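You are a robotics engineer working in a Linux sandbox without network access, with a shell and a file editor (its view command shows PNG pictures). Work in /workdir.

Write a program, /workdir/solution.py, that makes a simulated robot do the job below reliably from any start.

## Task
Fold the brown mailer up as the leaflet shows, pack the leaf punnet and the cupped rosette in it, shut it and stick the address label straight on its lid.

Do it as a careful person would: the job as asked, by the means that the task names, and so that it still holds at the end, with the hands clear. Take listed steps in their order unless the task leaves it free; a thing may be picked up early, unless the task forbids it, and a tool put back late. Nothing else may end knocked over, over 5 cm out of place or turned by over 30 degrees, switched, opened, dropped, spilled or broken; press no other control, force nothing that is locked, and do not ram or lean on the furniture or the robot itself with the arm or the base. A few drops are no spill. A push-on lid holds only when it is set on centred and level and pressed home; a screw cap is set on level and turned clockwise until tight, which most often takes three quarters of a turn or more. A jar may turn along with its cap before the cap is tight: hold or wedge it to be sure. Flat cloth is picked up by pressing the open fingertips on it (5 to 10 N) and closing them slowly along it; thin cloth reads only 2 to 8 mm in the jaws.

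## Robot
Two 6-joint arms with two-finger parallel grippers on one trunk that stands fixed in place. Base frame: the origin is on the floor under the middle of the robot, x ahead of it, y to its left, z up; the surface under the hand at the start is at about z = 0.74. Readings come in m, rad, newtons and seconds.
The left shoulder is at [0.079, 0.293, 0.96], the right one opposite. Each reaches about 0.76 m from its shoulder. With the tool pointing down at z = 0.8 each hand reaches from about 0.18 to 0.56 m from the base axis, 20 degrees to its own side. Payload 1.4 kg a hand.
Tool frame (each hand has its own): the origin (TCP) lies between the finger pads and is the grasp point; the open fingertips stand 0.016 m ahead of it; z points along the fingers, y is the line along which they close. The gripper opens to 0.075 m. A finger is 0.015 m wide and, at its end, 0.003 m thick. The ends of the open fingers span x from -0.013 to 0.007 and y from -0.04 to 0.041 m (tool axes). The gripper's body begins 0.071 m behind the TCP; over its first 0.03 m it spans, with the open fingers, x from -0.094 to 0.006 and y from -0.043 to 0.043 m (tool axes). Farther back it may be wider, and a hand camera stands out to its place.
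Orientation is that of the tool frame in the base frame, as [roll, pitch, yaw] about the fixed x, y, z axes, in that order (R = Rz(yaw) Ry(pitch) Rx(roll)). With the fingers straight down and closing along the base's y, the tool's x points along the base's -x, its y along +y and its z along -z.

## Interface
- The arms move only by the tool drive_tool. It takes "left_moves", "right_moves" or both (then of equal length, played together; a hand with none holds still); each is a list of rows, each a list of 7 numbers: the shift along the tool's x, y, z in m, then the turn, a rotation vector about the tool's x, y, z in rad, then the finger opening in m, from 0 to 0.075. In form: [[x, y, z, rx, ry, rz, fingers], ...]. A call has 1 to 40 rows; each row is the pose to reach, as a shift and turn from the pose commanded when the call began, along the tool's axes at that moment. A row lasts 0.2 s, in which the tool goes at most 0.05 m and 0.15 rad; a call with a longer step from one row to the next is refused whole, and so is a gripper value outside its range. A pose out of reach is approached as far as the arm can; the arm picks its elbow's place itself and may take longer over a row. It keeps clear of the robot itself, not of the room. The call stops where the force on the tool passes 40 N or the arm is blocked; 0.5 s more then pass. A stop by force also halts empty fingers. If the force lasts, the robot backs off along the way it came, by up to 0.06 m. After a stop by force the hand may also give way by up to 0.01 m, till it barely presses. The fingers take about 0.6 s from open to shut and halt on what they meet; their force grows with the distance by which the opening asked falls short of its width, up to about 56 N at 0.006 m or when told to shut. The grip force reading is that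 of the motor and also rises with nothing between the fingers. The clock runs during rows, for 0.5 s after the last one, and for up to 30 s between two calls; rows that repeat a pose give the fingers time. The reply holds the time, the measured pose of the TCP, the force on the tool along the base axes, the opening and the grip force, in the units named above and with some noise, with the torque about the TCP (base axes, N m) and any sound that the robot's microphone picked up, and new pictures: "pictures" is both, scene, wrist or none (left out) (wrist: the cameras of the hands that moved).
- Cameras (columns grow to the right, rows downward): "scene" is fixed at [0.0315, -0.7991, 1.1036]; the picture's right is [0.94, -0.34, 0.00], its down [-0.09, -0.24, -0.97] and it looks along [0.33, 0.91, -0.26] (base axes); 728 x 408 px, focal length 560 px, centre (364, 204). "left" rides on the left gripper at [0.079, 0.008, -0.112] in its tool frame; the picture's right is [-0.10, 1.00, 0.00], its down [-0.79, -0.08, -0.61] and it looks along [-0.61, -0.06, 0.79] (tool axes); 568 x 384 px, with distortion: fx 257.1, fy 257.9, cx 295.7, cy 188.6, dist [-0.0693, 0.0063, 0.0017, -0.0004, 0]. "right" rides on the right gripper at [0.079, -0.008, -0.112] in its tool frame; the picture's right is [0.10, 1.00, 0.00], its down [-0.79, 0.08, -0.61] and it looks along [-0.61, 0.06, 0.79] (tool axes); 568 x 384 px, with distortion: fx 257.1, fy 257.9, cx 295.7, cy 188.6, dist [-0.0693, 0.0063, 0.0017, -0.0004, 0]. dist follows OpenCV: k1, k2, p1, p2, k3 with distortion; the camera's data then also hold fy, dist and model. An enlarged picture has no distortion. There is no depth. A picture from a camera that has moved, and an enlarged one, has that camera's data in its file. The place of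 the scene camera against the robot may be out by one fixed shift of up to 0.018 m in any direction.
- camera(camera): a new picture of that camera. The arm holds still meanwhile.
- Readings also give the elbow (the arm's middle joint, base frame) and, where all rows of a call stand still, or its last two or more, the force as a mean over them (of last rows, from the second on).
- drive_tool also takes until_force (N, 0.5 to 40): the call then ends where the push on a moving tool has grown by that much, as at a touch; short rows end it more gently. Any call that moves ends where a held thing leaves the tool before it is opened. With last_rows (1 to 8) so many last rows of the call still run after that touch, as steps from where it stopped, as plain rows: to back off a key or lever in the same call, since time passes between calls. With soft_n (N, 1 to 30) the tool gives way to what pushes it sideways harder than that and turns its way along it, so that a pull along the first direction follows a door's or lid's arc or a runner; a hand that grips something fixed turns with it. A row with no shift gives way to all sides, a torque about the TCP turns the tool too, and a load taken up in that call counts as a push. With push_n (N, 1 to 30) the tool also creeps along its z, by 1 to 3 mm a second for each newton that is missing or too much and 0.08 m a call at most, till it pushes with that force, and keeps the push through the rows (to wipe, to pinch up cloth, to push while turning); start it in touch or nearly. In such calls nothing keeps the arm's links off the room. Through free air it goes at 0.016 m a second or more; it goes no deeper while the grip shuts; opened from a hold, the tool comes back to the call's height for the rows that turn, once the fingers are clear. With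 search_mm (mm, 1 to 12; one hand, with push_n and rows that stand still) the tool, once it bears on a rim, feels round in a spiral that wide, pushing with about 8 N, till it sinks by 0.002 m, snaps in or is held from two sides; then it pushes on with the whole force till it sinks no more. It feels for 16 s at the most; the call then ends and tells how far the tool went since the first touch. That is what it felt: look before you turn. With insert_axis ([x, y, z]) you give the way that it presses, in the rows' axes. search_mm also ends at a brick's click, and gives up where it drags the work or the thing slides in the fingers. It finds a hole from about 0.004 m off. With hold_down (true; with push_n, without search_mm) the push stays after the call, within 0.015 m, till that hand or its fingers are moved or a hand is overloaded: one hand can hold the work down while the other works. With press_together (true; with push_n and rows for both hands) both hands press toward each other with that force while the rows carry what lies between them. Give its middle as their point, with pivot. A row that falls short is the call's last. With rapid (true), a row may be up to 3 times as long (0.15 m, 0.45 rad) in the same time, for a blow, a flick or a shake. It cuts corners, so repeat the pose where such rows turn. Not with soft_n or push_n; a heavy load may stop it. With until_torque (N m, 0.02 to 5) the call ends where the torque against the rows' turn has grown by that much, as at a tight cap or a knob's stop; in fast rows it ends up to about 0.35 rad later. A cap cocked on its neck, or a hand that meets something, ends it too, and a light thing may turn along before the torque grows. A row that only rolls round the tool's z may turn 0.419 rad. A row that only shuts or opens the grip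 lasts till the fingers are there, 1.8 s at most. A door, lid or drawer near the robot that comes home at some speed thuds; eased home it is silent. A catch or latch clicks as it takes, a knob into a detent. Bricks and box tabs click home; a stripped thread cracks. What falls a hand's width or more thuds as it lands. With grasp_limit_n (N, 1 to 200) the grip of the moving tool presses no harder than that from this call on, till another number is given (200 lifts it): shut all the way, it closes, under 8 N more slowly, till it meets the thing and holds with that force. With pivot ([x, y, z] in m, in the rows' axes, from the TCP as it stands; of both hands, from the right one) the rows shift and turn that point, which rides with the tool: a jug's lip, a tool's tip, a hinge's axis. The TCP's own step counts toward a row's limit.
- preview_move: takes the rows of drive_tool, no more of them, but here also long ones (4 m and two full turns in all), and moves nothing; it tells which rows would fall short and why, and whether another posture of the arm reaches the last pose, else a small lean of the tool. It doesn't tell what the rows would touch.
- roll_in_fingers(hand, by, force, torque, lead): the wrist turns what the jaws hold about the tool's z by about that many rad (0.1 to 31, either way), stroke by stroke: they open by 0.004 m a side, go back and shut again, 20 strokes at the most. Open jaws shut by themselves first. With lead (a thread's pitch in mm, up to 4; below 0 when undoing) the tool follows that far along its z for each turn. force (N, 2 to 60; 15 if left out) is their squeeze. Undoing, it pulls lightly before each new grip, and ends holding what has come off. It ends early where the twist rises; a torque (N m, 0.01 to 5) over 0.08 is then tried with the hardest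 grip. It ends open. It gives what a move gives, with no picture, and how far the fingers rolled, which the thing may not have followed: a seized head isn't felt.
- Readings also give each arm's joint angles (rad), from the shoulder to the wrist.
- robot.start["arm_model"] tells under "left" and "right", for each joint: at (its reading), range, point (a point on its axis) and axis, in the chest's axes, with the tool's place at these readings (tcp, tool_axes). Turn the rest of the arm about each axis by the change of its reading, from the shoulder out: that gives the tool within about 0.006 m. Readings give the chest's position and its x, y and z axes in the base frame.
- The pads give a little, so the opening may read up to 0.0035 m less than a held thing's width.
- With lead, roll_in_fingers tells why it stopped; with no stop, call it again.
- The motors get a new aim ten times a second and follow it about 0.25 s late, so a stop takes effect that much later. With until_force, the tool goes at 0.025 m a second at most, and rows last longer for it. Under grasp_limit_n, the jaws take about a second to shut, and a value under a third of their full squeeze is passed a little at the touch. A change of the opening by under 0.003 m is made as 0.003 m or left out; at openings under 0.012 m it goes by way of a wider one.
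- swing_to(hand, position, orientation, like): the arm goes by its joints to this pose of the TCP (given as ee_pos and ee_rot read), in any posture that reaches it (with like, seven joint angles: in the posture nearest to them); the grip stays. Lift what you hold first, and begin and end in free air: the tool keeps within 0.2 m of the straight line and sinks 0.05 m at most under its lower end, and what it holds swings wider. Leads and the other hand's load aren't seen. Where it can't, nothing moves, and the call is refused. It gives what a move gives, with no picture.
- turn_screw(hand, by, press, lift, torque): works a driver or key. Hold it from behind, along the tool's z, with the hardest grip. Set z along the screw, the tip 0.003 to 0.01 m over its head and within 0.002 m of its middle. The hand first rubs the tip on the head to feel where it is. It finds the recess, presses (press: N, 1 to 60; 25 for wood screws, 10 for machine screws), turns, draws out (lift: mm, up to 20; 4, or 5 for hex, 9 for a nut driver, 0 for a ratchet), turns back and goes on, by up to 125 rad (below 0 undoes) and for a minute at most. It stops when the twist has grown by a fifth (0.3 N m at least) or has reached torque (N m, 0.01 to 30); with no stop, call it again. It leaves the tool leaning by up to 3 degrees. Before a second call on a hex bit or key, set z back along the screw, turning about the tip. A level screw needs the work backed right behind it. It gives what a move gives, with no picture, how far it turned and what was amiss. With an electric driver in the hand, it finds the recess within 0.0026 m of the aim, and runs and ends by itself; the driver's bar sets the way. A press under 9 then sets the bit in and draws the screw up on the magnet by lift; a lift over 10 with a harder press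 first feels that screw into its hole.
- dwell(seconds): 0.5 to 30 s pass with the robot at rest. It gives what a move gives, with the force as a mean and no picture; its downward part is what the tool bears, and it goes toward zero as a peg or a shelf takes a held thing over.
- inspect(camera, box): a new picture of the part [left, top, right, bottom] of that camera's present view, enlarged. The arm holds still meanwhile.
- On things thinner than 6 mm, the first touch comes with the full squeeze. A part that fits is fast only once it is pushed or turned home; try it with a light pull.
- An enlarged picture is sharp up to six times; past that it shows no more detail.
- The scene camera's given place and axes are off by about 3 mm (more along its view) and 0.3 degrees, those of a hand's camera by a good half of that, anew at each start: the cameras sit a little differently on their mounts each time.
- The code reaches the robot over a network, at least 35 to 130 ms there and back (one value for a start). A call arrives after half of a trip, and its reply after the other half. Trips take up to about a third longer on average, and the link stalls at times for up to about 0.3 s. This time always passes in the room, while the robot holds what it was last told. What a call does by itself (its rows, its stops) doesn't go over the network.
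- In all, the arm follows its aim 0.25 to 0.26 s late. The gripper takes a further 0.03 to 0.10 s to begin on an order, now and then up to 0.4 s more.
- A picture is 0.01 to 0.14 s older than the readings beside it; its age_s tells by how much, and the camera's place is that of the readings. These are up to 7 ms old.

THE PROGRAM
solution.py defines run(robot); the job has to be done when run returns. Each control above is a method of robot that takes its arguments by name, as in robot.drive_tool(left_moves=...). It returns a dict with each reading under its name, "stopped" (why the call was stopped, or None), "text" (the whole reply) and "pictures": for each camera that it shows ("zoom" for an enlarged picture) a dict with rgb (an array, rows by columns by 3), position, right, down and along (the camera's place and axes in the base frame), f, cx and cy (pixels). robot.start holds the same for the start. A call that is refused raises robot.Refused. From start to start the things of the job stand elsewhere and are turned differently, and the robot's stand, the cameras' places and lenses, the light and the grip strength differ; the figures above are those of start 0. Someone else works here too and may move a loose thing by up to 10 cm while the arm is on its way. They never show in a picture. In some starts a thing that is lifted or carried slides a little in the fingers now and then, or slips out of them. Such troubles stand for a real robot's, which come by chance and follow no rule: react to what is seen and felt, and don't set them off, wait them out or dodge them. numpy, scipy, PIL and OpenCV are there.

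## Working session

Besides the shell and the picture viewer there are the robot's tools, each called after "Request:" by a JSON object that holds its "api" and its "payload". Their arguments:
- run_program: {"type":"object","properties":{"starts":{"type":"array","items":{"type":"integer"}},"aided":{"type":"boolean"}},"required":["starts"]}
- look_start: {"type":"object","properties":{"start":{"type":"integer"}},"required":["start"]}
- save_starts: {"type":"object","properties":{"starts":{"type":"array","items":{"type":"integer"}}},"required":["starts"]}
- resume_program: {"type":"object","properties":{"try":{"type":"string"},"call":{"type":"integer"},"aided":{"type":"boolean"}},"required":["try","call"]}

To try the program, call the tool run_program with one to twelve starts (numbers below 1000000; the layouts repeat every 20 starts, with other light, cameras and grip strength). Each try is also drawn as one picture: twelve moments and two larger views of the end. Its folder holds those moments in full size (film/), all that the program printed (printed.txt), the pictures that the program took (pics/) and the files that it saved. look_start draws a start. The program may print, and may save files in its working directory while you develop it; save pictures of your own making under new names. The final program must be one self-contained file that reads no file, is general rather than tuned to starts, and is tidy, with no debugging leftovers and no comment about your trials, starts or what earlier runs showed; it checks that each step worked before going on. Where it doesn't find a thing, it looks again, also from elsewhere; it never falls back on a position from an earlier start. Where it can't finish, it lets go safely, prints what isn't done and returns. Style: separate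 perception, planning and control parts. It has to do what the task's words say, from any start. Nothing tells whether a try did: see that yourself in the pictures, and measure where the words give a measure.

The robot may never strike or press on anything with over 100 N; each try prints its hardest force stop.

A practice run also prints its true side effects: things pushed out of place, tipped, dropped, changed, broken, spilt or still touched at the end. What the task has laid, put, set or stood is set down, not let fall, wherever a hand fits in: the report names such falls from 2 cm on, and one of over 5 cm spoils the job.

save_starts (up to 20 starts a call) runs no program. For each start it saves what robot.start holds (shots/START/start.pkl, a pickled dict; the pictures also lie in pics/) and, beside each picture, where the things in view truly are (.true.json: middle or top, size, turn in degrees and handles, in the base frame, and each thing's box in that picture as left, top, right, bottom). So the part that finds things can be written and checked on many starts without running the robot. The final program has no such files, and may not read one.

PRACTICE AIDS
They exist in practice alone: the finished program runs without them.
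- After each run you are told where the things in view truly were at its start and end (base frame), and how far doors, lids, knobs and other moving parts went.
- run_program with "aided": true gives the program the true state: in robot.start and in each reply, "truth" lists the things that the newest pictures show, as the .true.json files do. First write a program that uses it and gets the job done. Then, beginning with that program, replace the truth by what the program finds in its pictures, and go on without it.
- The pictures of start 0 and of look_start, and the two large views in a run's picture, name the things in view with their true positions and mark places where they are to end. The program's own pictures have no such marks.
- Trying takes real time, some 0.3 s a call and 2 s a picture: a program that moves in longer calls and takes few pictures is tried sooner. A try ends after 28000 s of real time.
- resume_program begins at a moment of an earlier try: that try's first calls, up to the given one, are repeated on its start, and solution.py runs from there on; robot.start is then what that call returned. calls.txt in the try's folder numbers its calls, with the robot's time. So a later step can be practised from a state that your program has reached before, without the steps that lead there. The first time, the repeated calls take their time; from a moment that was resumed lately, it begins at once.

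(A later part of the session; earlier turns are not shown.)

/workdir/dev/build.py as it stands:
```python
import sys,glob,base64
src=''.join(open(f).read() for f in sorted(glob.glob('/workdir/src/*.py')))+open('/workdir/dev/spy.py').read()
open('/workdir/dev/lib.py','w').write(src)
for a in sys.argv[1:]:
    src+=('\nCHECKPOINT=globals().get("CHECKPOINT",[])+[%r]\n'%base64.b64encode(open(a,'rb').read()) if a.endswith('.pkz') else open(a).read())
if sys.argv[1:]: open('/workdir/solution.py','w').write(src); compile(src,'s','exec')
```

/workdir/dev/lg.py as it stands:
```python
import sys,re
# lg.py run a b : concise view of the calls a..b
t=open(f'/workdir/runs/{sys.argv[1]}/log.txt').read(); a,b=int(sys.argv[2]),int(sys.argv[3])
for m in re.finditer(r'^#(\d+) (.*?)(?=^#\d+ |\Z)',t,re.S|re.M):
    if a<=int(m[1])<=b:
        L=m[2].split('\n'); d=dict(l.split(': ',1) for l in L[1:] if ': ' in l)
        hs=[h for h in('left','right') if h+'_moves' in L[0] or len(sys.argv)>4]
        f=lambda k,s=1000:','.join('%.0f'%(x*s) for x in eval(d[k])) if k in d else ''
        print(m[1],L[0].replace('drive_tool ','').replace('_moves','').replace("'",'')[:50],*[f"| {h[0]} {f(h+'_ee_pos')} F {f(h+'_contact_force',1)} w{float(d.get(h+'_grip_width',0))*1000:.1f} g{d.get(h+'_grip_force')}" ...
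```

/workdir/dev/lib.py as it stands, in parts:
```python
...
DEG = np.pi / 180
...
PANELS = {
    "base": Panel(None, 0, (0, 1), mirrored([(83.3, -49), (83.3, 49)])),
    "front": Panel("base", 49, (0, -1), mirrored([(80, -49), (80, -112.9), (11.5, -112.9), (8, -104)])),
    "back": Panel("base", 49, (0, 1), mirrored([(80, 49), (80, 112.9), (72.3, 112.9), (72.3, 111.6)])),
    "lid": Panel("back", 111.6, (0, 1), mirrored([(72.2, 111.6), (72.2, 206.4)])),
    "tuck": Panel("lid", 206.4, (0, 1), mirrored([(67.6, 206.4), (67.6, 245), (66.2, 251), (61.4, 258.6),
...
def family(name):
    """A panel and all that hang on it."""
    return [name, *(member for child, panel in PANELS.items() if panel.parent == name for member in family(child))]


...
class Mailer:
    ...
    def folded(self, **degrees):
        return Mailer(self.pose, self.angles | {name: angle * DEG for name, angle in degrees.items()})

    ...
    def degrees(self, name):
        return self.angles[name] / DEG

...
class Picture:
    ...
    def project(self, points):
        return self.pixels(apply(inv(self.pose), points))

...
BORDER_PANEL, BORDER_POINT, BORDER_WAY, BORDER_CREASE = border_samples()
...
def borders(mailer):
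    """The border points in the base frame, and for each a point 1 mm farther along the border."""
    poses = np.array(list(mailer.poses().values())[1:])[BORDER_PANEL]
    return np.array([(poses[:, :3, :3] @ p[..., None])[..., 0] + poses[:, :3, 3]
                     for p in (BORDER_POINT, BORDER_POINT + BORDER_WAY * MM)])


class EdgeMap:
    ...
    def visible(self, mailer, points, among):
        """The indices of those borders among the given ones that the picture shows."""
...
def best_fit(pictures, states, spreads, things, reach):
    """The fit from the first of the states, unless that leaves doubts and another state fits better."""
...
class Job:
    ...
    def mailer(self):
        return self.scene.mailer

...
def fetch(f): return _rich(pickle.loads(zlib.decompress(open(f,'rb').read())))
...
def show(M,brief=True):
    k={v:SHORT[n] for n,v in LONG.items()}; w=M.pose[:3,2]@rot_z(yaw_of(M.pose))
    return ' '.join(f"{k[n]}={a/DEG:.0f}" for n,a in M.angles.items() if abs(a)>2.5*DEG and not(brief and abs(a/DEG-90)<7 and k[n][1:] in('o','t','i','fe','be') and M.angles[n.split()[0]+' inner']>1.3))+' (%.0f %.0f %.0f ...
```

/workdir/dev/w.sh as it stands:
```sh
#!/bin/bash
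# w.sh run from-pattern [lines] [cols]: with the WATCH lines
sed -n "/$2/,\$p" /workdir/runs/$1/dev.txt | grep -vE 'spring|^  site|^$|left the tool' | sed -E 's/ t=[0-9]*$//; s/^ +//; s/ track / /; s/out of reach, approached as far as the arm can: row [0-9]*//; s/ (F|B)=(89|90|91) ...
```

```bash
cd /workdir/dev && ./w.sh 114_start37 '#757' 50 200; grep -n "#58[0-9]\|#59[0-9]" ../runs/114_start34/dev.txt ../runs/114_start37/dev.txt | cut -c1-220
```

```text
#757 r2 s=0.65 L=91 T=88 lw?92 rw=91 (400 -36 0 -107.9) | -0.3 0.5 -0.1 0.1°  
#761 stick_label 
#763 look label 0.03 r=0.47 (440 -324 -116) err 1.0 -0.8 0.1°
#781 l5 s=0.53 L=91 T=88 lw=92 rw=91 (400 -37 0 -107.9) | -0.6 0.5 0.3 0.2°  
#783 look loose label 0.01 r=0.51 (396 -63 -107) err 0.1 0.8 0.6°
#784 right stroke on base cost 1.2 
#793 25,-11,104 / 26,-11,101 lag 0,0,3 w0 L=91 T=88 lw?92 rw=91 (400 -36 0 -107.9)
#795 26,-11,94 / 26,-11,93 lag 1,-0,1 w0 L=91 T=88 lw?92 rw=91 (400 -36 0 -107.9)
#797 24,-18,70 / 26,-19,70 lag -1,1,1 w0 L=90 T=90 lw=92 rw=91 (400 -36 0 -107.9)
#797 left stroke on base cost 1.6 
#801 21,25,69 / 25,22,64 lag -3,2,6 w0 L=91 T=89 lw=92 rw=91 (399 -37 0 -107.9)
#804 left stroke on base cost 1.8 
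#807 20,34,78 / 25,31,76 lag -3,2,3 w0 L=81 T=97 lw=92 rw=91 (399 -38 0 -108.0)
#814 r2 s=0.65 L=81 T=97 lw?92 rw=91 (399 -38 0 -108.0) | -0.4 0.2 0.2 0.0° T-6  
#814 right stroke on lid cost 0.1 
#818 34,180,-3 / 32,182,-2 lag 2,1,-1 w0 L=92 T=88 lw=92 rw=91 (399 -38 0 -108.0)
#821 34,181,-3 / 32,182,-2 lag 2,1,-0 w0 L=92 T=88 lw=92 rw=91 (399 -38 0 -108.0)
#823 31,177,-44 / 32,182,-40 lag -1,3,2 w0 L=91 T=88 lw?92 rw=91 (399 -38 0 -107.9)
#826 r2 s=0.63 B?91 L=91 T=88 lw?92 rw=91 (399 -38 0 -107.9) | 0.3 0.2 0.0 0.2° L-4  
#832 look loose label 0.03 r=0.60 (395 -62 -108) err 0.5 0.3 -0.1°
#836 end real 3264
../runs/114_start34/dev.txt:175:  #586 track l2 s=0.56 F=90 B=90 (372 -17 0 -97.8) | 0.1 0.9 -0.2 0.2° lt-4 li+4  
../runs/114_start34/dev.txt:176:  #589 look punnet 0.03 r=0.38 (370 -47 -8) err -1.5 -0.2 0.4°
../runs/114_start34/dev.txt:177:  #592 track l2 s=0.56 F=90 B=90 (372 -18 0 -97.8) | -0.2 0.6 0.1 0.3° lt-4 li+4  
../runs/114_start34/dev.txt:178:#592 set_wing right t=1400
../runs/114_start34/dev.txt:179:  #594 left stroke on lid cost 9.3 
../runs/114_start37/dev.txt:174:  #590 track l2 s=0.52 F=90 B=90 (382 -42 -0 -100.3) | -0.5 0.3 -0.2 0.0° lt+5 li-4  
../runs/114_start37/dev.txt:175:  #593 look punnet 0.03 r=0.43 (381 -71 170) err 0.1 0.6 0.5°
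../runs/114_start37/dev.txt:176:  #596 track l2 s=0.52 F=90 B=90 (382 -42 -0 -100.3) | -0.1 0.1 -0.1 0.1° lt+5  
../runs/114_start37/dev.txt:177:#596 set_wing right t=1456
../runs/114_start37/dev.txt:178:  #597 left stroke on lid cost 9.7 
```

```bash
cd /workdir/dev && for r in ../runs/1[01][0-9]_start* ../runs/0[6-9][0-9]_start*; do grep -H "/ 32,182,-2" $r/dev.txt 2>/dev/null | head -2 | sed 's/..\/runs\///; s/\/dev.txt: *//' | cut -c1-130; done | head -40; python3 lg.py 114_start37 800 808 b | cut -c1-220; cat ../src/j_label.py
```

```text
107_start3#633 25,212,-4 / 32,182,-2 lag 1,-1,8 w0 F=91 B=91 L=86 T=48 lw=94 ri?98 rw=92 (442 -33 5 -112.1) tilt u0 v-6
107_start3#636 25,212,-5 / 32,182,-2 lag 0,-4,7 w0 F=91 B=91 L=87 T=36 lw=94 ri?98 rw=92 (442 -33 7 -112.0) tilt u-0 v-9
108_start3#629 32,176,-5 / 32,182,-2 lag 2,1,2 w0 F=89 B=91 L=92 T=88 lw=94 ri?98 rw=92 (411 -8 0 -100.2)
108_start3#632 32,176,-6 / 32,182,-2 lag 1,1,2 w0 F=89 B=91 L=92 T=88 lw=94 ri?98 rw=92 (411 -8 0 -100.2)
114_start23#715 37,178,-6 / 32,182,-2 lag 0,-1,3 w0 F=89 B=91 L=92 T=88 lw=89 rt=80 ri=99 rw=93 (397 -33 0 -111.6)
114_start23#718 37,178,-6 / 32,182,-2 lag 0,-1,3 w0 F=89 B=91 L=92 T=88 lw=89 rt=80 ri=99 rw=93 (397 -33 0 -111.6)
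114_start33#765 36,179,-3 / 32,182,-2 lag 4,-2,-1 w0 F=89 B=91 L=92 T=88 lw=93 rt=82 rw=93 (385 -13 0 -105.4)
114_start33#768 37,179,-3 / 32,182,-2 lag 4,-2,-1 w0 F=89 B=91 L=92 T=88 lw=93 rt=82 rw=93 (385 -12 0 -105.4)
114_start34#756 31,178,-3 / 32,182,-2 lag 0,-2,11 w0 F?90 B=91 L=82 T=97 lw=92 rw=92 (367 -16 0 -103.1)
114_start34#759 31,178,-3 / 32,182,-2 lag 0,-2,11 w0 F?90 B=91 L=82 T=97 lw=92 rw=92 (367 -16 0 -103.1)
114_start35#725 33,179,-7 / 32,182,-2 lag 1,-0,2 w0 F=89 B=91 L=92 T=88 lw=90 rw=94 (388 -50 -0 -110.4)
114_start35#728 32,179,-8 / 32,182,-2 lag -0,-1,3 w0 F=89 B=91 L=92 T=88 lw=90 rw=94 (388 -49 -0 -110.4)
114_start37#749 39,175,-5 / 32,182,-2 lag 2,2,2 w0 F=89 B=91 L=92 T=88 lw=92 rw=91 (401 -37 0 -107.9)
114_start37#752 39,176,-5 / 32,182,-2 lag 2,1,2 w0 F=89 B=91 L=92 T=88 lw=92 rw=91 (400 -37 0 -107.9)
114_start39#846 32,180,-7 / 32,182,-2 lag 0,0,2 w0 F=89 B=91 L=92 T=88 lw=91 rw=94 (383 -61 0 -104.6)
114_start39#849 32,181,-7 / 32,182,-2 lag -0,-0,2 w0 F=89 B=91 L=92 T=88 lw=91 rw=94 (383 -61 0 -104.6)
800 {left: 11} | l 417,-56,824 F -2,2,9 w0.0 g42.6 | r 362,-52,822 F 2,-0,-0 w0.2 g56.2
801 inspect {camera: left, box: 4} | l  F  w0.0 gNone | r  F  w0.0 gNone
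802 {right: 5} | l 417,-56,824 F -1,2,10 w0.0 g42.4 | r 366,-55,830 F 0,0,-2 w12.4 g0.1
803 {right: 38} | l 417,-56,824 F -1,2,11 w0.0 g43.6 | r 292,-156,890 F -0,1,-1 w12.4 g0.0
804 {right: 21} | l 417,-56,824 F -2,3,11 w0.0 g43.4 | r 334,-386,1036 F 0,1,-2 w12.4 g0.0
805 {left: 40} | l 366,-54,823 F -1,1,3 w0.0 g42.6 | r 335,-387,1038 F -1,0,-2 w12.4 g0.1
806 {left: 30} | l 418,-67,836 F -0,-0,-2 w0.0 g42.9 | r 335,-387,1039 F -0,1,-1 w12.4 g0.1
807 inspect {camera: left, box: 4} | l  F  w0.0 gNone | r  F  w0.0 gNone
808 {left: 5} | l 419,-68,838 F -0,-1,-1 w0.0 g43.6 | r 335,-387,1040 F -0,0,-2 w12.4 g0.0

# ======================================================================
# Planning: the label. Its frame has u to the right and v toward its heading, like the mailer's.
# ======================================================================

LABEL_PINCH, LABEL_PLACE, LID_TOP = -23, 25, 63.5


def label_grips():
    """Poses of the TCP that pinch the label's overhanging end, in its frame; how it is then held; how awkward each is."""
    skew, lean, roll = grid(np.arange(-30, 31, 5), np.arange(35, 61, 5), (0, 180))

    def grips(leans):
        return tip_pose(rot_z(skew * DEG) @ rot_x(leans * DEG) @ rot_z(roll * DEG) @ DOWN, [0, LABEL_PINCH * MM, 0])

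    return grips(lean), inv(grips(90)), (skew / 12) ** 2 + ((lean - 58) / 12) ** 2


def choose_label_grip(label, mailers, judge):
    """The best pose for taking the label and laying it on one of these mailers, how it is then held, and the cost."""
    grips, helds, cost = label_grips()
    cost = cost + sum(judge.cost(label @ grips @ shift(-back * Z), 0.04, {}) for back in (0, 0.05))
    cost += np.min([sum(judge.cost(np.concatenate([lay_label(mailer, held)[k].poses() for held in helds]), 0, {}) for k in (0, -1))
                    for mailer in mailers], axis=0)
    return label @ grips[cost.argmin()], helds[cost.argmin()], cost.min()


def lay_label(mailer, held):
    """Set the label's head on the lid and roll it down; `held` is its pose in the tool frame."""
    u, v, _ = apply(inv(held), TIP) / MM
    free = LABEL_SIZE[1] / 2 / MM - v

    def key(slope, back, w, **options):
        return Key(mailer, "base", (LABEL_PLACE + u, v + free - back, LID_TOP + w), ways=rot_x(-slope * DEG) @ held[:3, :3].T, **options)

    slope = 33
    run, rise = free * np.cos(slope * DEG), free * np.sin(slope * DEG)
    return [key(slope, run, rise + 25), key(slope, run, rise + 7, settle=True), key(slope, run, rise - 1, rows=3, stop=True),
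            key(slope, np.sqrt(free ** 2 - 18 ** 2), 18, rows=5), key(slope, free - 1, 6, rows=5, stop=True)]


def dab(mailer, u, v, force, ways=ANY_WAY):
    """Press a fingertip on a point of the label."""
    def key(w, push=0, **options):
        return Key(mailer, "base", (LABEL_PLACE + u, v, LID_TOP + w), (0, 0, -push), ways=ways, **options)

    return [key(12), key(1, rows=2), key(0, force, rows=2), key(0, force, rows=3), key(1, rows=2), key(12)]
```

```bash
cd /workdir/dev && cat spy.py | head -70; ls ../runs/114_start34/pics | tail -20 | tr '\n' ' '; for s in 23 33 35 37 39; do echo == $s; ./w.sh 114_start$s 'tuck_flap' 14 130 | grep "265,-2"; done
```

```text
import pickle,base64,zlib
np.set_printoptions(precision=2,suppress=True,linewidth=170)
def say(*a):
    with open('dev.txt','a') as o: print(*a,file=o)
class Spy:
    def __init__(s,robot,calls=0): s._r=robot; s.calls=calls; s.start=robot.start; s.Refused=robot.Refused; s.truth={}; s.seen={}
    def __getattr__(s,n):
        f=getattr(s._r,n)
        def g(**k):
            r=f(**k); s.calls+=1
            with open('log.txt','a') as o: o.write(f"#{s.calls} {n} { {a:(len(b) if isinstance(b,list) else b) for a,b in k.items()} }\n"+'\n'.join(l for l in r['text'].split('\n') if 'truth' not in l)[:1500]+'\n')
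            if r.get('truth') and r.get('pictures'): s.truth={t['name'].replace('brown mailer ',''):t for t in r['truth']}; s.seen.update(s.truth)
            if r.get('stopped') or 'short' in r['text']: say('  !!',s.calls,r.get('stopped'),[l[:200] for l in r['text'].split('\n') if 'short' in l])
            for l in r['text'].split('\n'):
                if 'sound' in l or 'click' in l or 'thud' in l or 'heard' in l: say('  ~~',s.calls,l[:150])
            return r
        return g
def _plain(o):
    if isinstance(o,Spy): return None
    if type(o).__module__==Spy.__module__: return ('@',type(o).__name__,{k:_plain(v) for k,v in o.__dict__.items() if k!='reply'})
    if isinstance(o,dict): return {k:_plain(v) for k,v in o.items()}
    if isinstance(o,(list,tuple)): return type(o)(_plain(v) for v in o)
    return o
def _rich(o):
    if isinstance(o,tuple) and len(o)==3 and isinstance(o[0],str) and o[0]=='@':
        x=object.__new__(globals()[o[1]]); x.__dict__.update({k:_rich(v) for k,v in o[2].items()}); return x
    if isinstance(o,dict): return {k:_rich(v) for k,v in o.items()}
    if isinstance(o,(list,tuple)): return type(o)(_rich(v) for v in o)
    return o
def keep(name,o): open(name+'.pkz','wb').write(zlib.compress(pickle.dumps(_plain(o)),1))
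def fetch(f): return _rich(pickle.loads(zlib.decompress(open(f,'rb').read())))
def checkpoint(robot,name,*o): keep('ck_'+name,(robot.calls,o)); print('checkpoint',name,'call',robot.calls)
def restore(robot):
    calls,o=min((_rich(pickle.loads(zlib.decompress(base64.b64decode(c)))) for c in CHECKPOINT),key=lambda c:sum(np.abs(c[1][0][h].joints-inverse(h,read_pose(robot.start,h))).sum() for h in HANDS))
    robot=Spy(robot,calls); rig=o[0]; rig.robot=robot; rig.reply=robot.start
    for a in rig.arms.values():
        for k,v in dict(push=np.zeros(3),habits=np.zeros(13),habit_slopes=np.zeros((6,13)),lessons=[]).items(): a.__dict__.setdefault(k,v)
    return (robot,)+tuple(o)

SHORT={'front wall':'F','back wall':'B','lid':'L','tuck flap':'T'}
LONG={'front wall':'front','back wall':'back','lid':'lid','tuck flap':'tuck'}
CENTRE={'base':(0,0),'front':(0,-80.2),'back':(0,80.7),'lid':(0,159),'tuck':(0,234.4)}
for _s in('left','right'):
    for _n,_k,_l,_c in(('outer wall','o','outer',(115,0)),('wall top','t','top',(149.7,0)),('inner wall','i','inner',(184,0)),('front ear','fe','front ear',(101.5,-79)),('back ear','be','back ear',(101.5,79)),('lid wing','w','wing',(95.2,159))):
        SHORT[_s+' '+_n]=_s[0]+_k; LONG[_s+' '+_n]=_s+' '+_l; CENTRE[_s+' '+_l]=(_c[0]*SIDE[_s],_c[1])
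def true_mailer(T,M):
    M=M.folded(**{LONG[n]:t['now'] for n,t in T.items() if n in LONG}); seen={LONG[n]:t for n,t in T.items() if n in LONG}
    if 'brown mailer' in T: seen['base']=T['brown mailer']
    hidden=[n for n in PANELS if n not in seen and n!='base' and any(c in seen for c in family(n))]; P0=flat=pose(rot_z(yaw_of(M.pose)),[*M.pose[:2,3],.7415])
    def make(x): return Mailer(P0@twist(x[:6]),M.angles|{n:M.angles[n]+a for n,a in zip(hidden,x[6:])})
    def res(x):
        Q=make(x).poses(); r=[x*[.01,.01,.05,.003,.003,.001,*[.001]*len(hidden)]]
        for n,t in seen.items():
            r.append(apply(Q[n],np.r_[CENTRE[n],0]*MM)-t['centre'])
            if 'axis' in t: a=Q[n][:3,:3]@PANELS[n].axis; r.append(0.1*(a*np.sign(a@t['axis'])-t['axis']))
        return np.concatenate(r)
    return make(least_squares(res,np.zeros(6+len(hidden))).x)
def show(M,brief=True):
    k={v:SHORT[n] for n,v in LONG.items()}; w=M.pose[:3,2]@rot_z(yaw_of(M.pose))
    return ' '.join(f"{k[n]}={a/DEG:.0f}" for n,a in M.angles.items() if abs(a)>2.5*DEG and not(brief and abs(a/DEG-90)<7 and k[n][1:] in('o','t','i','fe','be') and M.angles[n.split()[0]+' inner']>1.3))+' (%.0f %.0f %.0f %.1f)'%(*M.pose[:2,3]*1000,M.pose[2,3]*1000-741.5,yaw_of(M.pose)/DEG)+(' tilt u%.0f v%.0f'%tuple(w[:2]/DEG) if np.hypot(*w[:2])>1.5*DEG else '')
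892_zoom.json 892_zoom.png 895_zoom.json 895_zoom.png 897_zoom.json 897_zoom.png 899_zoom.json 899_zoom.png 900_zoom.json 900_zoom.png 905_zoom.json 905_zoom.png 908_zoom.json 908_zoom.png 910_zoom.json 910_zoom.png 912_zoom.json 912_zoom.png 913_zoom.json 913_zoom.png == 23
#691 -23,263,-1 / -20,265,-2 lag -2,-1,-1 w0 F?90 L=54 T=13 lw=88 rt=80 rw=93 (399 -35 0 -102.4)
#693 -24,262,-1 / -20,265,-2 lag -6,-3,-2 w0 L=64 T=24 lw=88 rw=93 (398 -34 0 -103.7)
#697 -24,266,-3 / -20,265,-2 lag -1,23,-1 w0 L=34 T=107 lw=88 rw=93 (381 -33 0 -103.0)
#699 -23,265,-2 / -20,265,-2 lag 5,18,7 w0 L=39 T=116 lw=88 rw=93 (373 -34 9 -100.3) tilt u-0 v10
#701 -24,266,-0 / -20,265,-2 lag -1,1,1 w0 L=41 T=116 lw=88 rw=93 (378 -32 7 -103.0) tilt u-0 v8
#703 -24,266,-0 / -20,265,-2 lag -3,-1,-2 w0 L=44 T=128 lw=88 rw=93 (381 -32 7 -103.7) tilt u-0 v9
== 33
#742 -21,262,-4 / -20,265,-2 lag 0,-1,0 w0 F?91 L=54 T=13 lw=94 rw=93 (384 -11 0 -97.8)
#744 -26,263,-2 / -20,265,-2 lag -4,-3,-1 w0 L=63 T=26 lw=94 rw=93 (384 -11 0 -97.8)
#747 -25,265,-3 / -20,265,-2 lag -0,22,-3 w0 L=38 T=104 lw=94 rw=93 (369 -11 1 -96.7)
#749 -24,263,-2 / -20,265,-2 lag -0,10,2 w0 L=36 T=112 lw=94 rw=93 (364 -10 2 -97.8) tilt u-0 v2
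#751 -24,263,-2 / -20,265,-2 lag -3,1,-1 w0 L=38 T=118 lw=94 rw=93 (370 -9 2 -96.7) tilt u-0 v2
#753 -24,264,-2 / -20,265,-2 lag -4,-1,-2 w0 L=38 T=133 lw=94 rw=93 (372 -9 1 -96.5) tilt u-0 v2
== 35
#703 -21,263,-5 / -20,265,-2 lag -0,0,1 w0 F?91 L=54 T=12 lw=91 rw=94 (387 -47 0 -104.4)
#705 -23,262,-5 / -20,265,-2 lag 1,-1,3 w0 L=63 T=25 lw=91 rw=94 (387 -49 0 -103.4)
#708 -23,263,-5 / -20,265,-2 lag 3,22,1 w0 L=39 T=102 lw=91 rw=94 (371 -47 2 -102.6) tilt u0 v2
#710 -22,262,-3 / -20,265,-2 lag 2,12,6 w0 L=39 T=111 lw=91 rw=94 (362 -45 6 -103.7) tilt u-0 v7
#712 -24,262,-3 / -20,265,-2 lag -0,2,2 w0 L=42 T=117 lw=91 rw=94 (366 -44 7 -102.8) tilt u0 v9
#714 -24,261,-2 / -20,265,-2 lag 0,2,3 w0 L=43 T=132 lw=91 rw=94 (369 -45 8 -101.6) tilt u0 v9
== 37
#727 -23,262,-1 / -20,265,-2 lag -1,0,-2 w0 F?90 L=54 T=13 lw=92 rw=91 (397 -39 0 -98.6)
#729 -25,263,-1 / -20,265,-2 lag -3,-3,-1 w0 L=63 T=26 lw=92 rw=91 (397 -39 0 -98.6)
#732 -24,266,-4 / -20,265,-2 lag -1,25,0 w0 L=37 T=116 lw=92 rw=91 (369 -35 5 -99.1) tilt u0 v5
#734 -23,265,-3 / -20,265,-2 lag -4,13,3 w0 L=36 T=119 lw=92 rw=91 (369 -33 5 -100.2) tilt u0 v5
#736 -23,264,-3 / -20,265,-2 lag -5,2,-0 w0 L=38 T=125 lw=92 rw=91 (374 -32 4 -99.6) tilt u0 v5
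#738 -23,264,-2 / -20,265,-2 lag -5,0,-2 w0 L=39 T=139 lw=92 rw=91 (377 -33 3 -99.0) tilt u-0 v4
== 39
#821 -22,264,-4 / -20,265,-2 lag 0,0,1 w0 F?91 L=54 T=11 lw=91 rw=94 (379 -60 0 -98.1)
#823 -26,260,-3 / -20,265,-2 lag -0,0,3 w0 L=64 T=20 lw=91 rw=94 (379 -62 0 -97.0)
#828 -25,263,-3 / -20,265,-2 lag 1,39,13 w0 L=38 T=131 lw=91 rw=94 (334 -57 14 -100.1) tilt u1 v16
#830 -25,263,-2 / -20,265,-2 lag 1,16,10 w0 L=42 T=119 lw=91 rw=94 (339 -58 14 -98.7) tilt u0 v16
#832 -25,263,-2 / -20,265,-2 lag -1,5,7 w0 L=44 T=124 lw=91 rw=94 (344 -57 14 -98.2) tilt u-0 v17
#834 -25,263,-0 / -20,265,-2 lag -1,3,6 w0 L=44 T=136 lw=91 rw=94 (348 -58 14 -97.8) tilt u-0 v16
```

```bash
cd /workdir/dev && cat > q21.py <<'EOF'
from lib import *
import sys
f=sys.argv[1]
pics,exp,spr,things,a,t,seen=fetch(f)
for p in pics: p.depth=p.depth.astype(np.float32)
tr=best_fit(pics,exp,spr,things,a)
print(show(t),'|',show(tr.mailer),{k:round(v/DEG,1) for k,v in tr.doubt.items() if k in('lid','back','tuck')})
ims=[]
for p,e in zip(pics,tr.maps):
    im=cv2.resize(np.ascontiguousarray(p.rgb[...,::-1]),None,fx=1.6,fy=1.6,interpolation=cv2.INTER_CUBIC)
    M=tr.mailer.folded(lid=t.degrees('lid'),tuck=t.degrees('tuck'),back=t.degrees('back'))
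    P=borders(M)
    w=e.visible(M,P,True)
    for (x,y),k in zip((p.project(P[0][w])+e.offset+.5)*1.6-.5,BORDER_PANEL[w]): cv2.circle(im,(int(x*8),int(y*8)),10,(0,0,255) if list(PANELS)[k] in family('lid') else (255,0,0),-1,cv2.LINE_AA,3)
    ims.append(cv2.resize(im,(908,614)))
cv2.imwrite('/tmp/a.png',np.hstack(ims[:2]))
EOF
python3 build.py; python3 q21.py ../runs/114_start39/tr_0865.pkz
```

```text
F=89 B=91 L=91 T=88 lw=91 rw=94 (383 -61 0 -104.6) | F=90 B=91 L=87 T=90 lw=91 rw=95 (384 -61 0 -104.5) {'back': np.float64(0.3), 'lid': np.float64(0.6), 'tuck': np.float64(0.5)}
```

View /tmp/a.png

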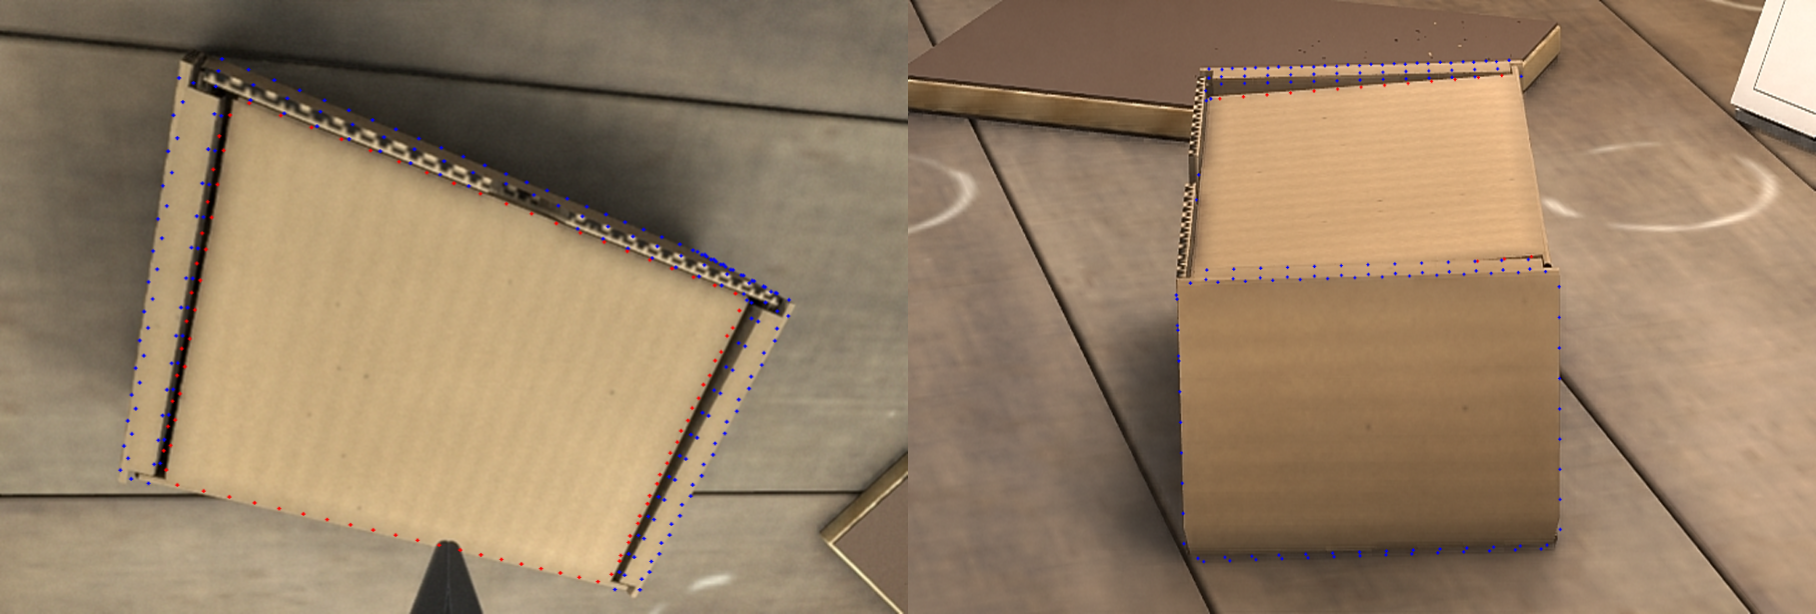

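```bash
cd /workdir && for r in runs/*/solution.py; do if grep -q "grasp_limit_n=50" $r; then echo $r; fi; done | head -5; grep -l "grasp_limit_n" runs/*/solution.py | head -3; grep -il "crush\|spoil\|dent" runs/*/printed.txt | head; grep -n "grasp_limit_n" dev/e*.py | head -20 | cut -c1-200
```

```text
runs/110_start7/solution.py
runs/111_start6/solution.py
runs/112_start6/solution.py
runs/113_start6/solution.py
runs/114_start23/solution.py
runs/051_start1/solution.py
runs/052_start1/solution.py
runs/063_start1/solution.py
dev/e24.py:16:    L.run(L.plan('right',straddle(L.M,'right'))); L.rig.grip('right',0,rows=6,grasp_limit_n=8); L.see('light'); print(L.rig['right'].width,L.rig.reply['right_grip_force'])
dev/e24.py:19:    L.rig.grip('right',0,rows=4,grasp_limit_n=200); L.see('hard'); L.rig.grip('right',0.03); L.see('open'); L.save('open')
dev/e25.py:3:    L.rig.grip('right',0,rows=4,grasp_limit_n=14); L.see('sq',move=False)
dev/e25.py:6:    L.press('right',0); L.rig.grip('right',0.03,grasp_limit_n=200); L.see('open'); L.save('open')
dev/e31.py:6:    L.run(part(S,n[0],None),False); L.save(h+'round'); L.rig.grip(h,0.0,8,grasp_limit_n=8); L.see('squeezed'); print(a.width,L.rig.reply[h+'_grip_force'],L.loc(h))
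dev/e31.py:8:    L.rig.play({h:[a.goal]*2},None,{h:[0,0,0]}); L.rig.grip(h,0.013,grasp_limit_n=200); L.see('13'); L.rig.grip(h,0.03); L.see('open');  L.save(h+'sq')
dev/e33.py:6:    L.run(part(S,n[0],None),False); L.save(h+'round'); L.rig.grip(h,0.0,8,grasp_limit_n=8); L.see('squeezed'); print(a.width,L.rig.reply[h+'_grip_force'],L.loc(h))
dev/e33.py:8:    L.rig.play({h:[a.goal]*2},None,{h:[0,0,0]}); L.rig.grip(h,0.013,grasp_limit_n=200); L.see('13'); L.rig.grip(h,0.03); L.see('open');  L.save(h+'sq')
dev/e35.py:6:        L.go(h,up(T,45),.075); L.path(h,[T],.04); L.rig.settle(h); L.rig.grip(h,0,10,grasp_limit_n=g.squeeze); print(name,a.width,L.rig.reply[h+'_grip_force'],a.lag()*1000)
dev/e35.py:11:    L.rig.grip(h,.07,1,grasp_limit_n=200); L.save('packed')
dev/e38.py:6:        L.go(h,up(T,45),.075); L.path(h,[T],.04); L.rig.settle(h); L.rig.grip(h,0,10,grasp_limit_n=g.squeeze); print(name,a.width,L.rig.reply[h+'_grip_force'],a.lag()*1000)
dev/e38.py:11:    L.rig.grip(h,.07,1,grasp_limit_n=200); L.save('packed')
```

```bash
cd /workdir && grep -n "grasp_limit_n" runs/109_start7/solution.py runs/110_start7/solution.py | cut -c1-200; grep -n "def hold(" -A8 runs/109_start7/solution.py; for r in runs/109_start* runs/114_start*; do grep -o "grip_force: [0-9.]*" $r/log.txt | awk '{if($2>m)m=$2} END{printf "%s ", m}'; done; cat runs/109_start*/printed.txt | cut -c1-200 | head -40
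```

```text
runs/109_start7/solution.py:2144:        self.rig.grip(hand, max(arm.opening, arm.width + 0.006, 0.027), grasp_limit_n=200)
runs/109_start7/solution.py:2691:        self.rig.grip(side, 0, rows=6, grasp_limit_n=45)
runs/109_start7/solution.py:2704:        self.rig.grip(side, arm.width + 0.004, rows=3, grasp_limit_n=9)
runs/109_start7/solution.py:2708:        self.rig.grip(side, arm.width + 0.004, grasp_limit_n=200)
runs/109_start7/solution.py:2777:        self.rig.grip(hand, 0, rows=10, grasp_limit_n=good.squeeze)
runs/109_start7/solution.py:2807:        self.rig.grip(hand, OPEN, grasp_limit_n=200)
runs/110_start7/solution.py:2174:        self.rig.grip(hand, max(arm.opening, arm.width + 0.006, 0.027), grasp_limit_n=200)
runs/110_start7/solution.py:2531:        self.hands.follow(stroke, grasp_limit_n=50, **options)
runs/110_start7/solution.py:2743:        self.rig.grip(side, 0, rows=6, grasp_limit_n=45)
runs/110_start7/solution.py:2756:        self.rig.grip(side, arm.width + 0.004, rows=3, grasp_limit_n=9)
runs/110_start7/solution.py:2761:        self.rig.grip(side, arm.width + 0.004, grasp_limit_n=200)
runs/110_start7/solution.py:2830:        self.rig.grip(hand, 0, rows=10, grasp_limit_n=good.squeeze)
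runs/110_start7/solution.py:2860:        self.rig.grip(hand, OPEN, grasp_limit_n=200)
2485:    def hold(self, stroke, panel, **options):
2486-        self.release_all()
2487-        self.hands.make_way(stroke)
2488-        self.hands.follow(stroke, **options)
2489-        self.holds[stroke.hand] = panel
2490-
2491-    def site_for(self, plan, usual):
2492-        return choose_site(self.mailer, plan, usual, {hand: self.hands.judge(hand, NO_ARM) for hand in HANDS})
2493-
56.8 54.6 57.6 56.0 56.6 59.5 57.5 52.7 0.2 53.8 60.9 59.7 55.7 52.9 52.1 61.0 0.2 59.9 55.8 54.1 39.1 56.8 43.4 52.8 packing the rosette: the rosette is no longer there; looking again
packing the rosette: the rosette is no longer there; looking again
packing the rosette: the rosette is no longer there; looking again
packing the rosette: the rosette is no longer there; looking again
packing the rosette: the rosette is no longer there; looking again
FAILED in packing Trouble('packing the rosette did not work')
the right back ear fold: the front wall is not between the fingers; looking again
the right back ear fold: a move was stopped: stopped in row 5 (left hand): the force on the tool passed its limit at 40 N (the readings are from after the stop); the commanded pose is now the measured
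the right wall: a move was stopped: stopped in row 5 (left hand): the force on the tool passed its limit at 40 N (the readings are from after the stop); the commanded pose is now the measured one; loo
the right wall: the wall is not flat between the jaws; looking again
the right wall: a move was stopped: stopped in row 8 (right hand): the force on the tool passed its limit at 43 N (the readings are from after the stop); the commanded pose is now the measured one; lo
the right wall: the wall is not flat between the jaws; looking again
FAILED in folding the sides Trouble('the right wall did not work')
the right wall: a move was stopped: stopped in row 5 (right hand): the force on the tool passed its limit at 40 N (the readings are from after the stop); the commanded pose is now the measured one; lo
packing the rosette: the rosette is no longer there; looking again
packing the rosette: the rosette is no longer there; looking again
packing the rosette: the rosette is no longer there; looking again
packing the rosette: the rosette is no longer there; looking again
packing the punnet: the punnet is no longer there; looking again
packing the punnet: the punnet is no longer there; looking again
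packing the punnet: the punnet is no longer there; looking again
packing the punnet: the punnet is no longer there; looking again
packing the punnet: the punnet is no longer there; looking again
FAILED in packing Trouble('packing the punnet did not work')
the left wall: the mailer is not where it was expected; looking again
FAILED in folding the sides Trouble('the mailer is lost')
the left wall: a move was stopped: None; looking again
packing the punnet: the punnet is no longer there; looking again
packing the punnet: the punnet is no longer there; looking again
packing the punnet: the punnet is no longer there; looking again
packing the punnet: the punnet is no longer there; looking again
packing the punnet: the punnet is no longer there; looking again
FAILED in packing Trouble('packing the punnet did not work')
the right wall: the wall is not flat between the jaws; looking again
the right wall: the front wall is not between the fingers; looking again
the right wall: the front wall is not between the fingers; looking again
the right wall: the wall is not flat between the jaws; looking again
FAILED in folding the sides Trouble('the right wall did not work')
the left back ear fold: the front wall is not between the fingers; looking again
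the left wall: a move was stopped: None; looking again
```

```bash
cd /workdir/dev && for r in ../runs/109_start* ../runs/114_start*; do echo -n "$(basename $r): "; awk '/spring back /{printf "[top %s rest %s] ", $4, $6} /set_ear|straighten_lid| roll /{printf "%s%s ", substr($2,1,4), substr($4,1,1)} / track /&&f{match($0,/B[=?][0-9]+/); printf "%s ", substr($0,RSTART,RLENGTH)} /fold_sides/{f=1} / roll /{exit}' $r/dev.txt; echo; done; sed -n '/^def fold_ear/,/^def side_key/p' ../runs/109_start7/solution.py
```

```text
109_start0: [top 146 rest 87.9] set_b B=84 B=87 set_f B=86 rollt 
109_start1: [top 146 rest 88.3] set_b B=86 set_b B=80 set_b B=80 B=88 set_f B=88 rollt 
109_start10: [top 146 rest 87.7] set_b B=84 B=88 set_f B=87 rollt 
109_start11: [top 146 rest 87.8] set_b B=83 B=87 set_f B=87 rollt 
109_start12: [top 146 rest 88.4] set_b B=85 B=85 set_f B=85 rollt 
109_start13: [top 146 rest 87.7] set_b B=84 B=88 set_f B=87 rollt 
109_start2: [top 146 rest 85.9] set_b B=84 set_b B=81 B=86 set_f B=85 rollt 
109_start4: [top 146 rest 87.3] set_b B=85 set_b B=82 B=88 set_f B=86 rollt 
109_start5: 
109_start6: [top 146 rest 90.0] set_b B=87 set_b B=86 set_b B=82 B=89 set_b B=89 set_f B=89 rollt 
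109_start7: [top 146 rest 86.2] set_b B=82 B=84 set_f B=84 set_f B=84 set_f B=83 set_f B=83 
109_start9: [top 146 rest 89.9] set_b B=86 B=86 set_f B=86 rollt 
114_start23: [top 146 rest 88.2] set_b B=85 set_b B=83 B=85 set_f B=85 rollt 
114_start24: [top 146 rest 86.2] set_b B=82 B=81 B=86 set_b B=86 set_f B=85 rollt 
114_start25: [top 146 rest 88.9] set_b B=86 set_b B=84 B=89 set_b B=89 set_f B=88 rollt 
114_start27: [top 146 rest 85.5] set_b B=80 B=85 set_b B=84 set_f B=84 rollt 
114_start28: 
114_start33: [top 146 rest 87.7] set_b B=84 B=88 set_b B=84 set_f B=84 rollt 
114_start34: [top 146 rest 89.3] set_b B=86 B=83 B=89 set_b B=87 set_f B=87 rollt 
114_start35: [top 146 rest 89.1] set_b B=84 B=89 set_b B=87 set_f B=87 rollt 
114_start36: [top 146 rest 88.7] set_b B=86 set_b B=85 set_b B=83 B=102 set_b B=104 set_b B=105 set_b B=104 
114_start37: [top 146 rest 89.9] set_b B=88 B=85 B=90 set_b B=86 set_f B=86 rollt 
114_start38: [top 146 rest 89.1] set_b B=85 B=89 set_b B=89 set_f B=88 rollt 
114_start39: [top 146 rest 87.1] set_b B=85 set_b B=83 set_b B=82 set_b B=81 set_b B=79 B=86 set_b B=87 set_f B=86 rollt 
def fold_ear(mailer, side, wall, top):
    """Push an ear far round with one finger while the other backs its wall, so that it springs back square."""
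    name, s, t = f"{side} {wall} ear", SIDE[side], 1 if wall == "back" else -1
    start = mailer.angles[name] / DEG
    ways = np.array([rot_z(s * t * skew * DEG) @ rot_y(s * by * DEG) @ rot_z((1 - s * t) * np.pi / 2) @ DOWN
                     for skew in range(-6, 31, 6) for by in range(6, 55, 3)])

    def key(angle, radius, height, opening, w=-2, push=0, **options):
        return Key(mailer.folded(**{name: angle}), name, (s * (80 + radius), t * (49 + height), w), (0, 0, push),
                   opening, ways, (0, -s * opening / 2, 0), **options)

    sweep = [key(*stage, push=2) for stage in ((0, 37, 14, 38), (28, 39, 19, 38), (50, 38, 24, 38), (75, 35, 27, 39),
                                               (100, 31, 29, 36)) if stage[0] > start - 1]
    gap = 2 + 24 * np.sin(top * DEG)
    return [key(start, 62, 50, 38, -14), key(start, 37, 14, 38, -10), *sweep,
            key(125, 26, 29, 26, push=2, rows=3, stop=True), key(top, 24, 28, gap, push=2, rows=5),
            key(top, 24, 28, gap, push=2, rows=2, wait=SETTING_TIME), key(125, 26, 27, 26, push=1, rows=5),
            key(100, 28, 25, 34, -3), key(90, 30, 25, 38, -14), key(90, 30, 55, 38, -45)]


def side_key(mailer, side, angles, radius, v, w, push=0, drag=0, opening=0, **options):
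```

```bash
cd /workdir && cp -r src src_old19 && cat src/b_body.py | sed -n 1,75p; grep -n "^TIP\|^CARD\|^DOWN\|^def grid\|^def shift\|^def tip_pose" -A3 src/a_geom.py src/d_flat.py | head -50
```

```text
# ======================================================================
# The robot's shape, as balls
# ======================================================================

def ball_row(a, b, count):
    """Evenly spaced balls (x, y, z, radius) from a to b, given in mm."""
    return np.linspace(a, b, count) * MM


FINGER_BALLS = np.vstack([
    ball_row((-1, 1.5, 12, 4.5), (-3, 5, -17, 7.5), 5), ball_row((-5, 7, -28, 9.5), (-8, 12, -58, 13), 3),
    ball_row((-10, 2, 4, 4.5), (-33, 5, -21, 6), 5), ball_row((-19, 5, -18, 8), (-30, 11, -56, 13), 3),
    ball_row((-40, 6, -32, 8), (-58, 9, -50, 10), 3), ball_row((-52, 12, -60, 12), (-88, 11, -61, 10), 3)])
PALM_BALLS = np.vstack([
    *(ball_row((-82, y, -80, 14), (-6, y, -80, 14), 5) for y in (-30, 0, 30)),
    ball_row((-44, 0, -105, 33), (-44, 0, -166, 35), 3), ball_row((-82, 0, -98, 16), (-82, 0, -98, 16), 1)])
CAMERA_BALLS = {hand: np.vstack([ball_row((0, 0, -118, 9), (62, 6 * side, -120, 8), 5),
                                 ball_row((82, 8 * side, -120, 17), (82, 8 * side, -120, 17), 1)])
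                for hand, side in (("left", 1), ("right", -1))}
WRIST_BALLS = np.vstack([ball_row((72, 0, 0, 40), (62, 0, 35, 40), 2), ball_row((0, 0, 74, 46), (30, 0, 60, 40), 2)])
FOREARM_BALLS = ball_row((-60, 0, 0, 42), (-60, 0, 245, 38), 6)
UPPER_ARM_BALLS = ball_row((0, 0, 0, 50), (0, 0, 264, 50), 5)
RAIL_BALLS = ball_row((-12, -24, -66, 12), (-12, 24, -66, 12), 5)
ARM_FEET = np.vstack([ball_row((0, 0, -80, 55), (0, 0, -20, 60), 3) + [*SHOULDER[hand], 0] for hand in HANDS])


def hand_balls(hand, opening):
    """The gripper in its tool frame."""
    finger = FINGER_BALLS + [0, opening / 2, 0, 0]
    return np.vstack([finger, finger * [1, -1, 1, 1], PALM_BALLS, CAMERA_BALLS[hand]])


def moved_balls(T, balls):
    centres = apply(T, balls[:, :3])
    return np.concatenate([centres, np.broadcast_to(balls[:, 3:], centres.shape[:-1] + (1,))], -1)


def arm_balls(hand, q, opening):
    """Gripper, wrist, forearm and upper arm in the base frame."""
    points, directions, T = chain(hand, q)
    back, side = -directions[..., 4, :], directions[..., 3, :]
    wrist = pose(np.stack([back, side, np.cross(back, side)], -1), points[..., 4, :])
    forearm = pose(rot_z(q[..., 0]) @ rot_y(q[..., 1] + q[..., 2]), points[..., 2, :])
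    upper_arm = pose(rot_z(q[..., 0]) @ rot_y(q[..., 1]), points[..., 1, :])
    return np.concatenate([moved_balls(T, hand_balls(hand, opening)), moved_balls(wrist, WRIST_BALLS),
                           moved_balls(forearm, FOREARM_BALLS), moved_balls(upper_arm, UPPER_ARM_BALLS)], -2)


def gap_between(a, b):
    """The least distance between the balls `a` (or each of several such sets) and the balls `b`."""
    flat = a.reshape(-1, 4)
    gaps = np.concatenate([(cdist(flat[k:k + 500, :3], b[:, :3]) - b[:, 3]).min(1) for k in range(0, len(flat), 500)])
    return (gaps.reshape(a.shape[:-1]) - a[..., 3]).min(-1)


def behind_balls(eyes, points, balls):
    """Which of the points (columns) the balls hide from each eye (rows)."""
    rays, centres = points - eyes[:, None], balls[:, :3] - eyes[:, None]
    lengths = np.linalg.norm(rays, axis=2, keepdims=True)
    along = rays / lengths @ centres.swapaxes(1, 2)
    beside = (centres ** 2).sum(2)[:, None] - along ** 2
    return ((along > 0) & (along < lengths) & (beside < balls[:, 3] ** 2)).any(2)


class Slab:
    """A convex outline in the plane z = 0 of some frame, with a thickness."""

    def __init__(self, outline, thickness):
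        corners = cv2.convexHull(np.array(outline, np.float32)[:, :2].copy())[:, 0].astype(float)
        sides = np.roll(corners, -1, 0) - corners
        normals = sides[:, ::-1] * [1, -1] / np.linalg.norm(sides, axis=1, keepdims=True)
        self.corners, self.thickness = corners, thickness
        self.planes = np.vstack([(0, 0, 1, 0), np.c_[normals, np.zeros(len(sides)), -(normals * corners).sum(1)]])
src/a_geom.py:61:def shift(p):
src/a_geom.py-62-    return pose(np.eye(3), p)
src/a_geom.py-63-
src/a_geom.py-64-
--
src/a_geom.py:81:def grid(*ranges):
src/a_geom.py-82-    """All combinations of the values, one array for each range."""
src/a_geom.py-83-    return [values.ravel() for values in np.meshgrid(*ranges)]
src/a_geom.py-84-
--
src/a_geom.py:104:DOWN = np.diag([-1.0, 1.0, -1.0])
src/a_geom.py-105-SHOULDER = {"left": np.array([0.06, 0.3, 0.96]), "right": np.array([0.06, -0.3, 0.96])}
src/a_geom.py-106-SHOULDER_OFFSET, UPPER_ARM, WRIST_LINK = 0.02, 0.264, 0.074
src/a_geom.py-107-FOREARM, FOREARM_BEND = np.hypot(0.245, 0.06), np.arctan2(0.06, 0.245)
--
src/a_geom.py:111:TIP = np.array([-0.001, 0.0, 0.016])
src/a_geom.py-112-
src/a_geom.py-113-
src/a_geom.py-114-def chain(hand, q):
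--
src/a_geom.py:176:def tip_pose(R, p, point=TIP):
src/a_geom.py-177-    """The pose of the TCP that puts a point of the tool at p."""
src/a_geom.py-178-    return pose(R, np.asarray(p, float) - R @ point)
src/a_geom.py-179-
```

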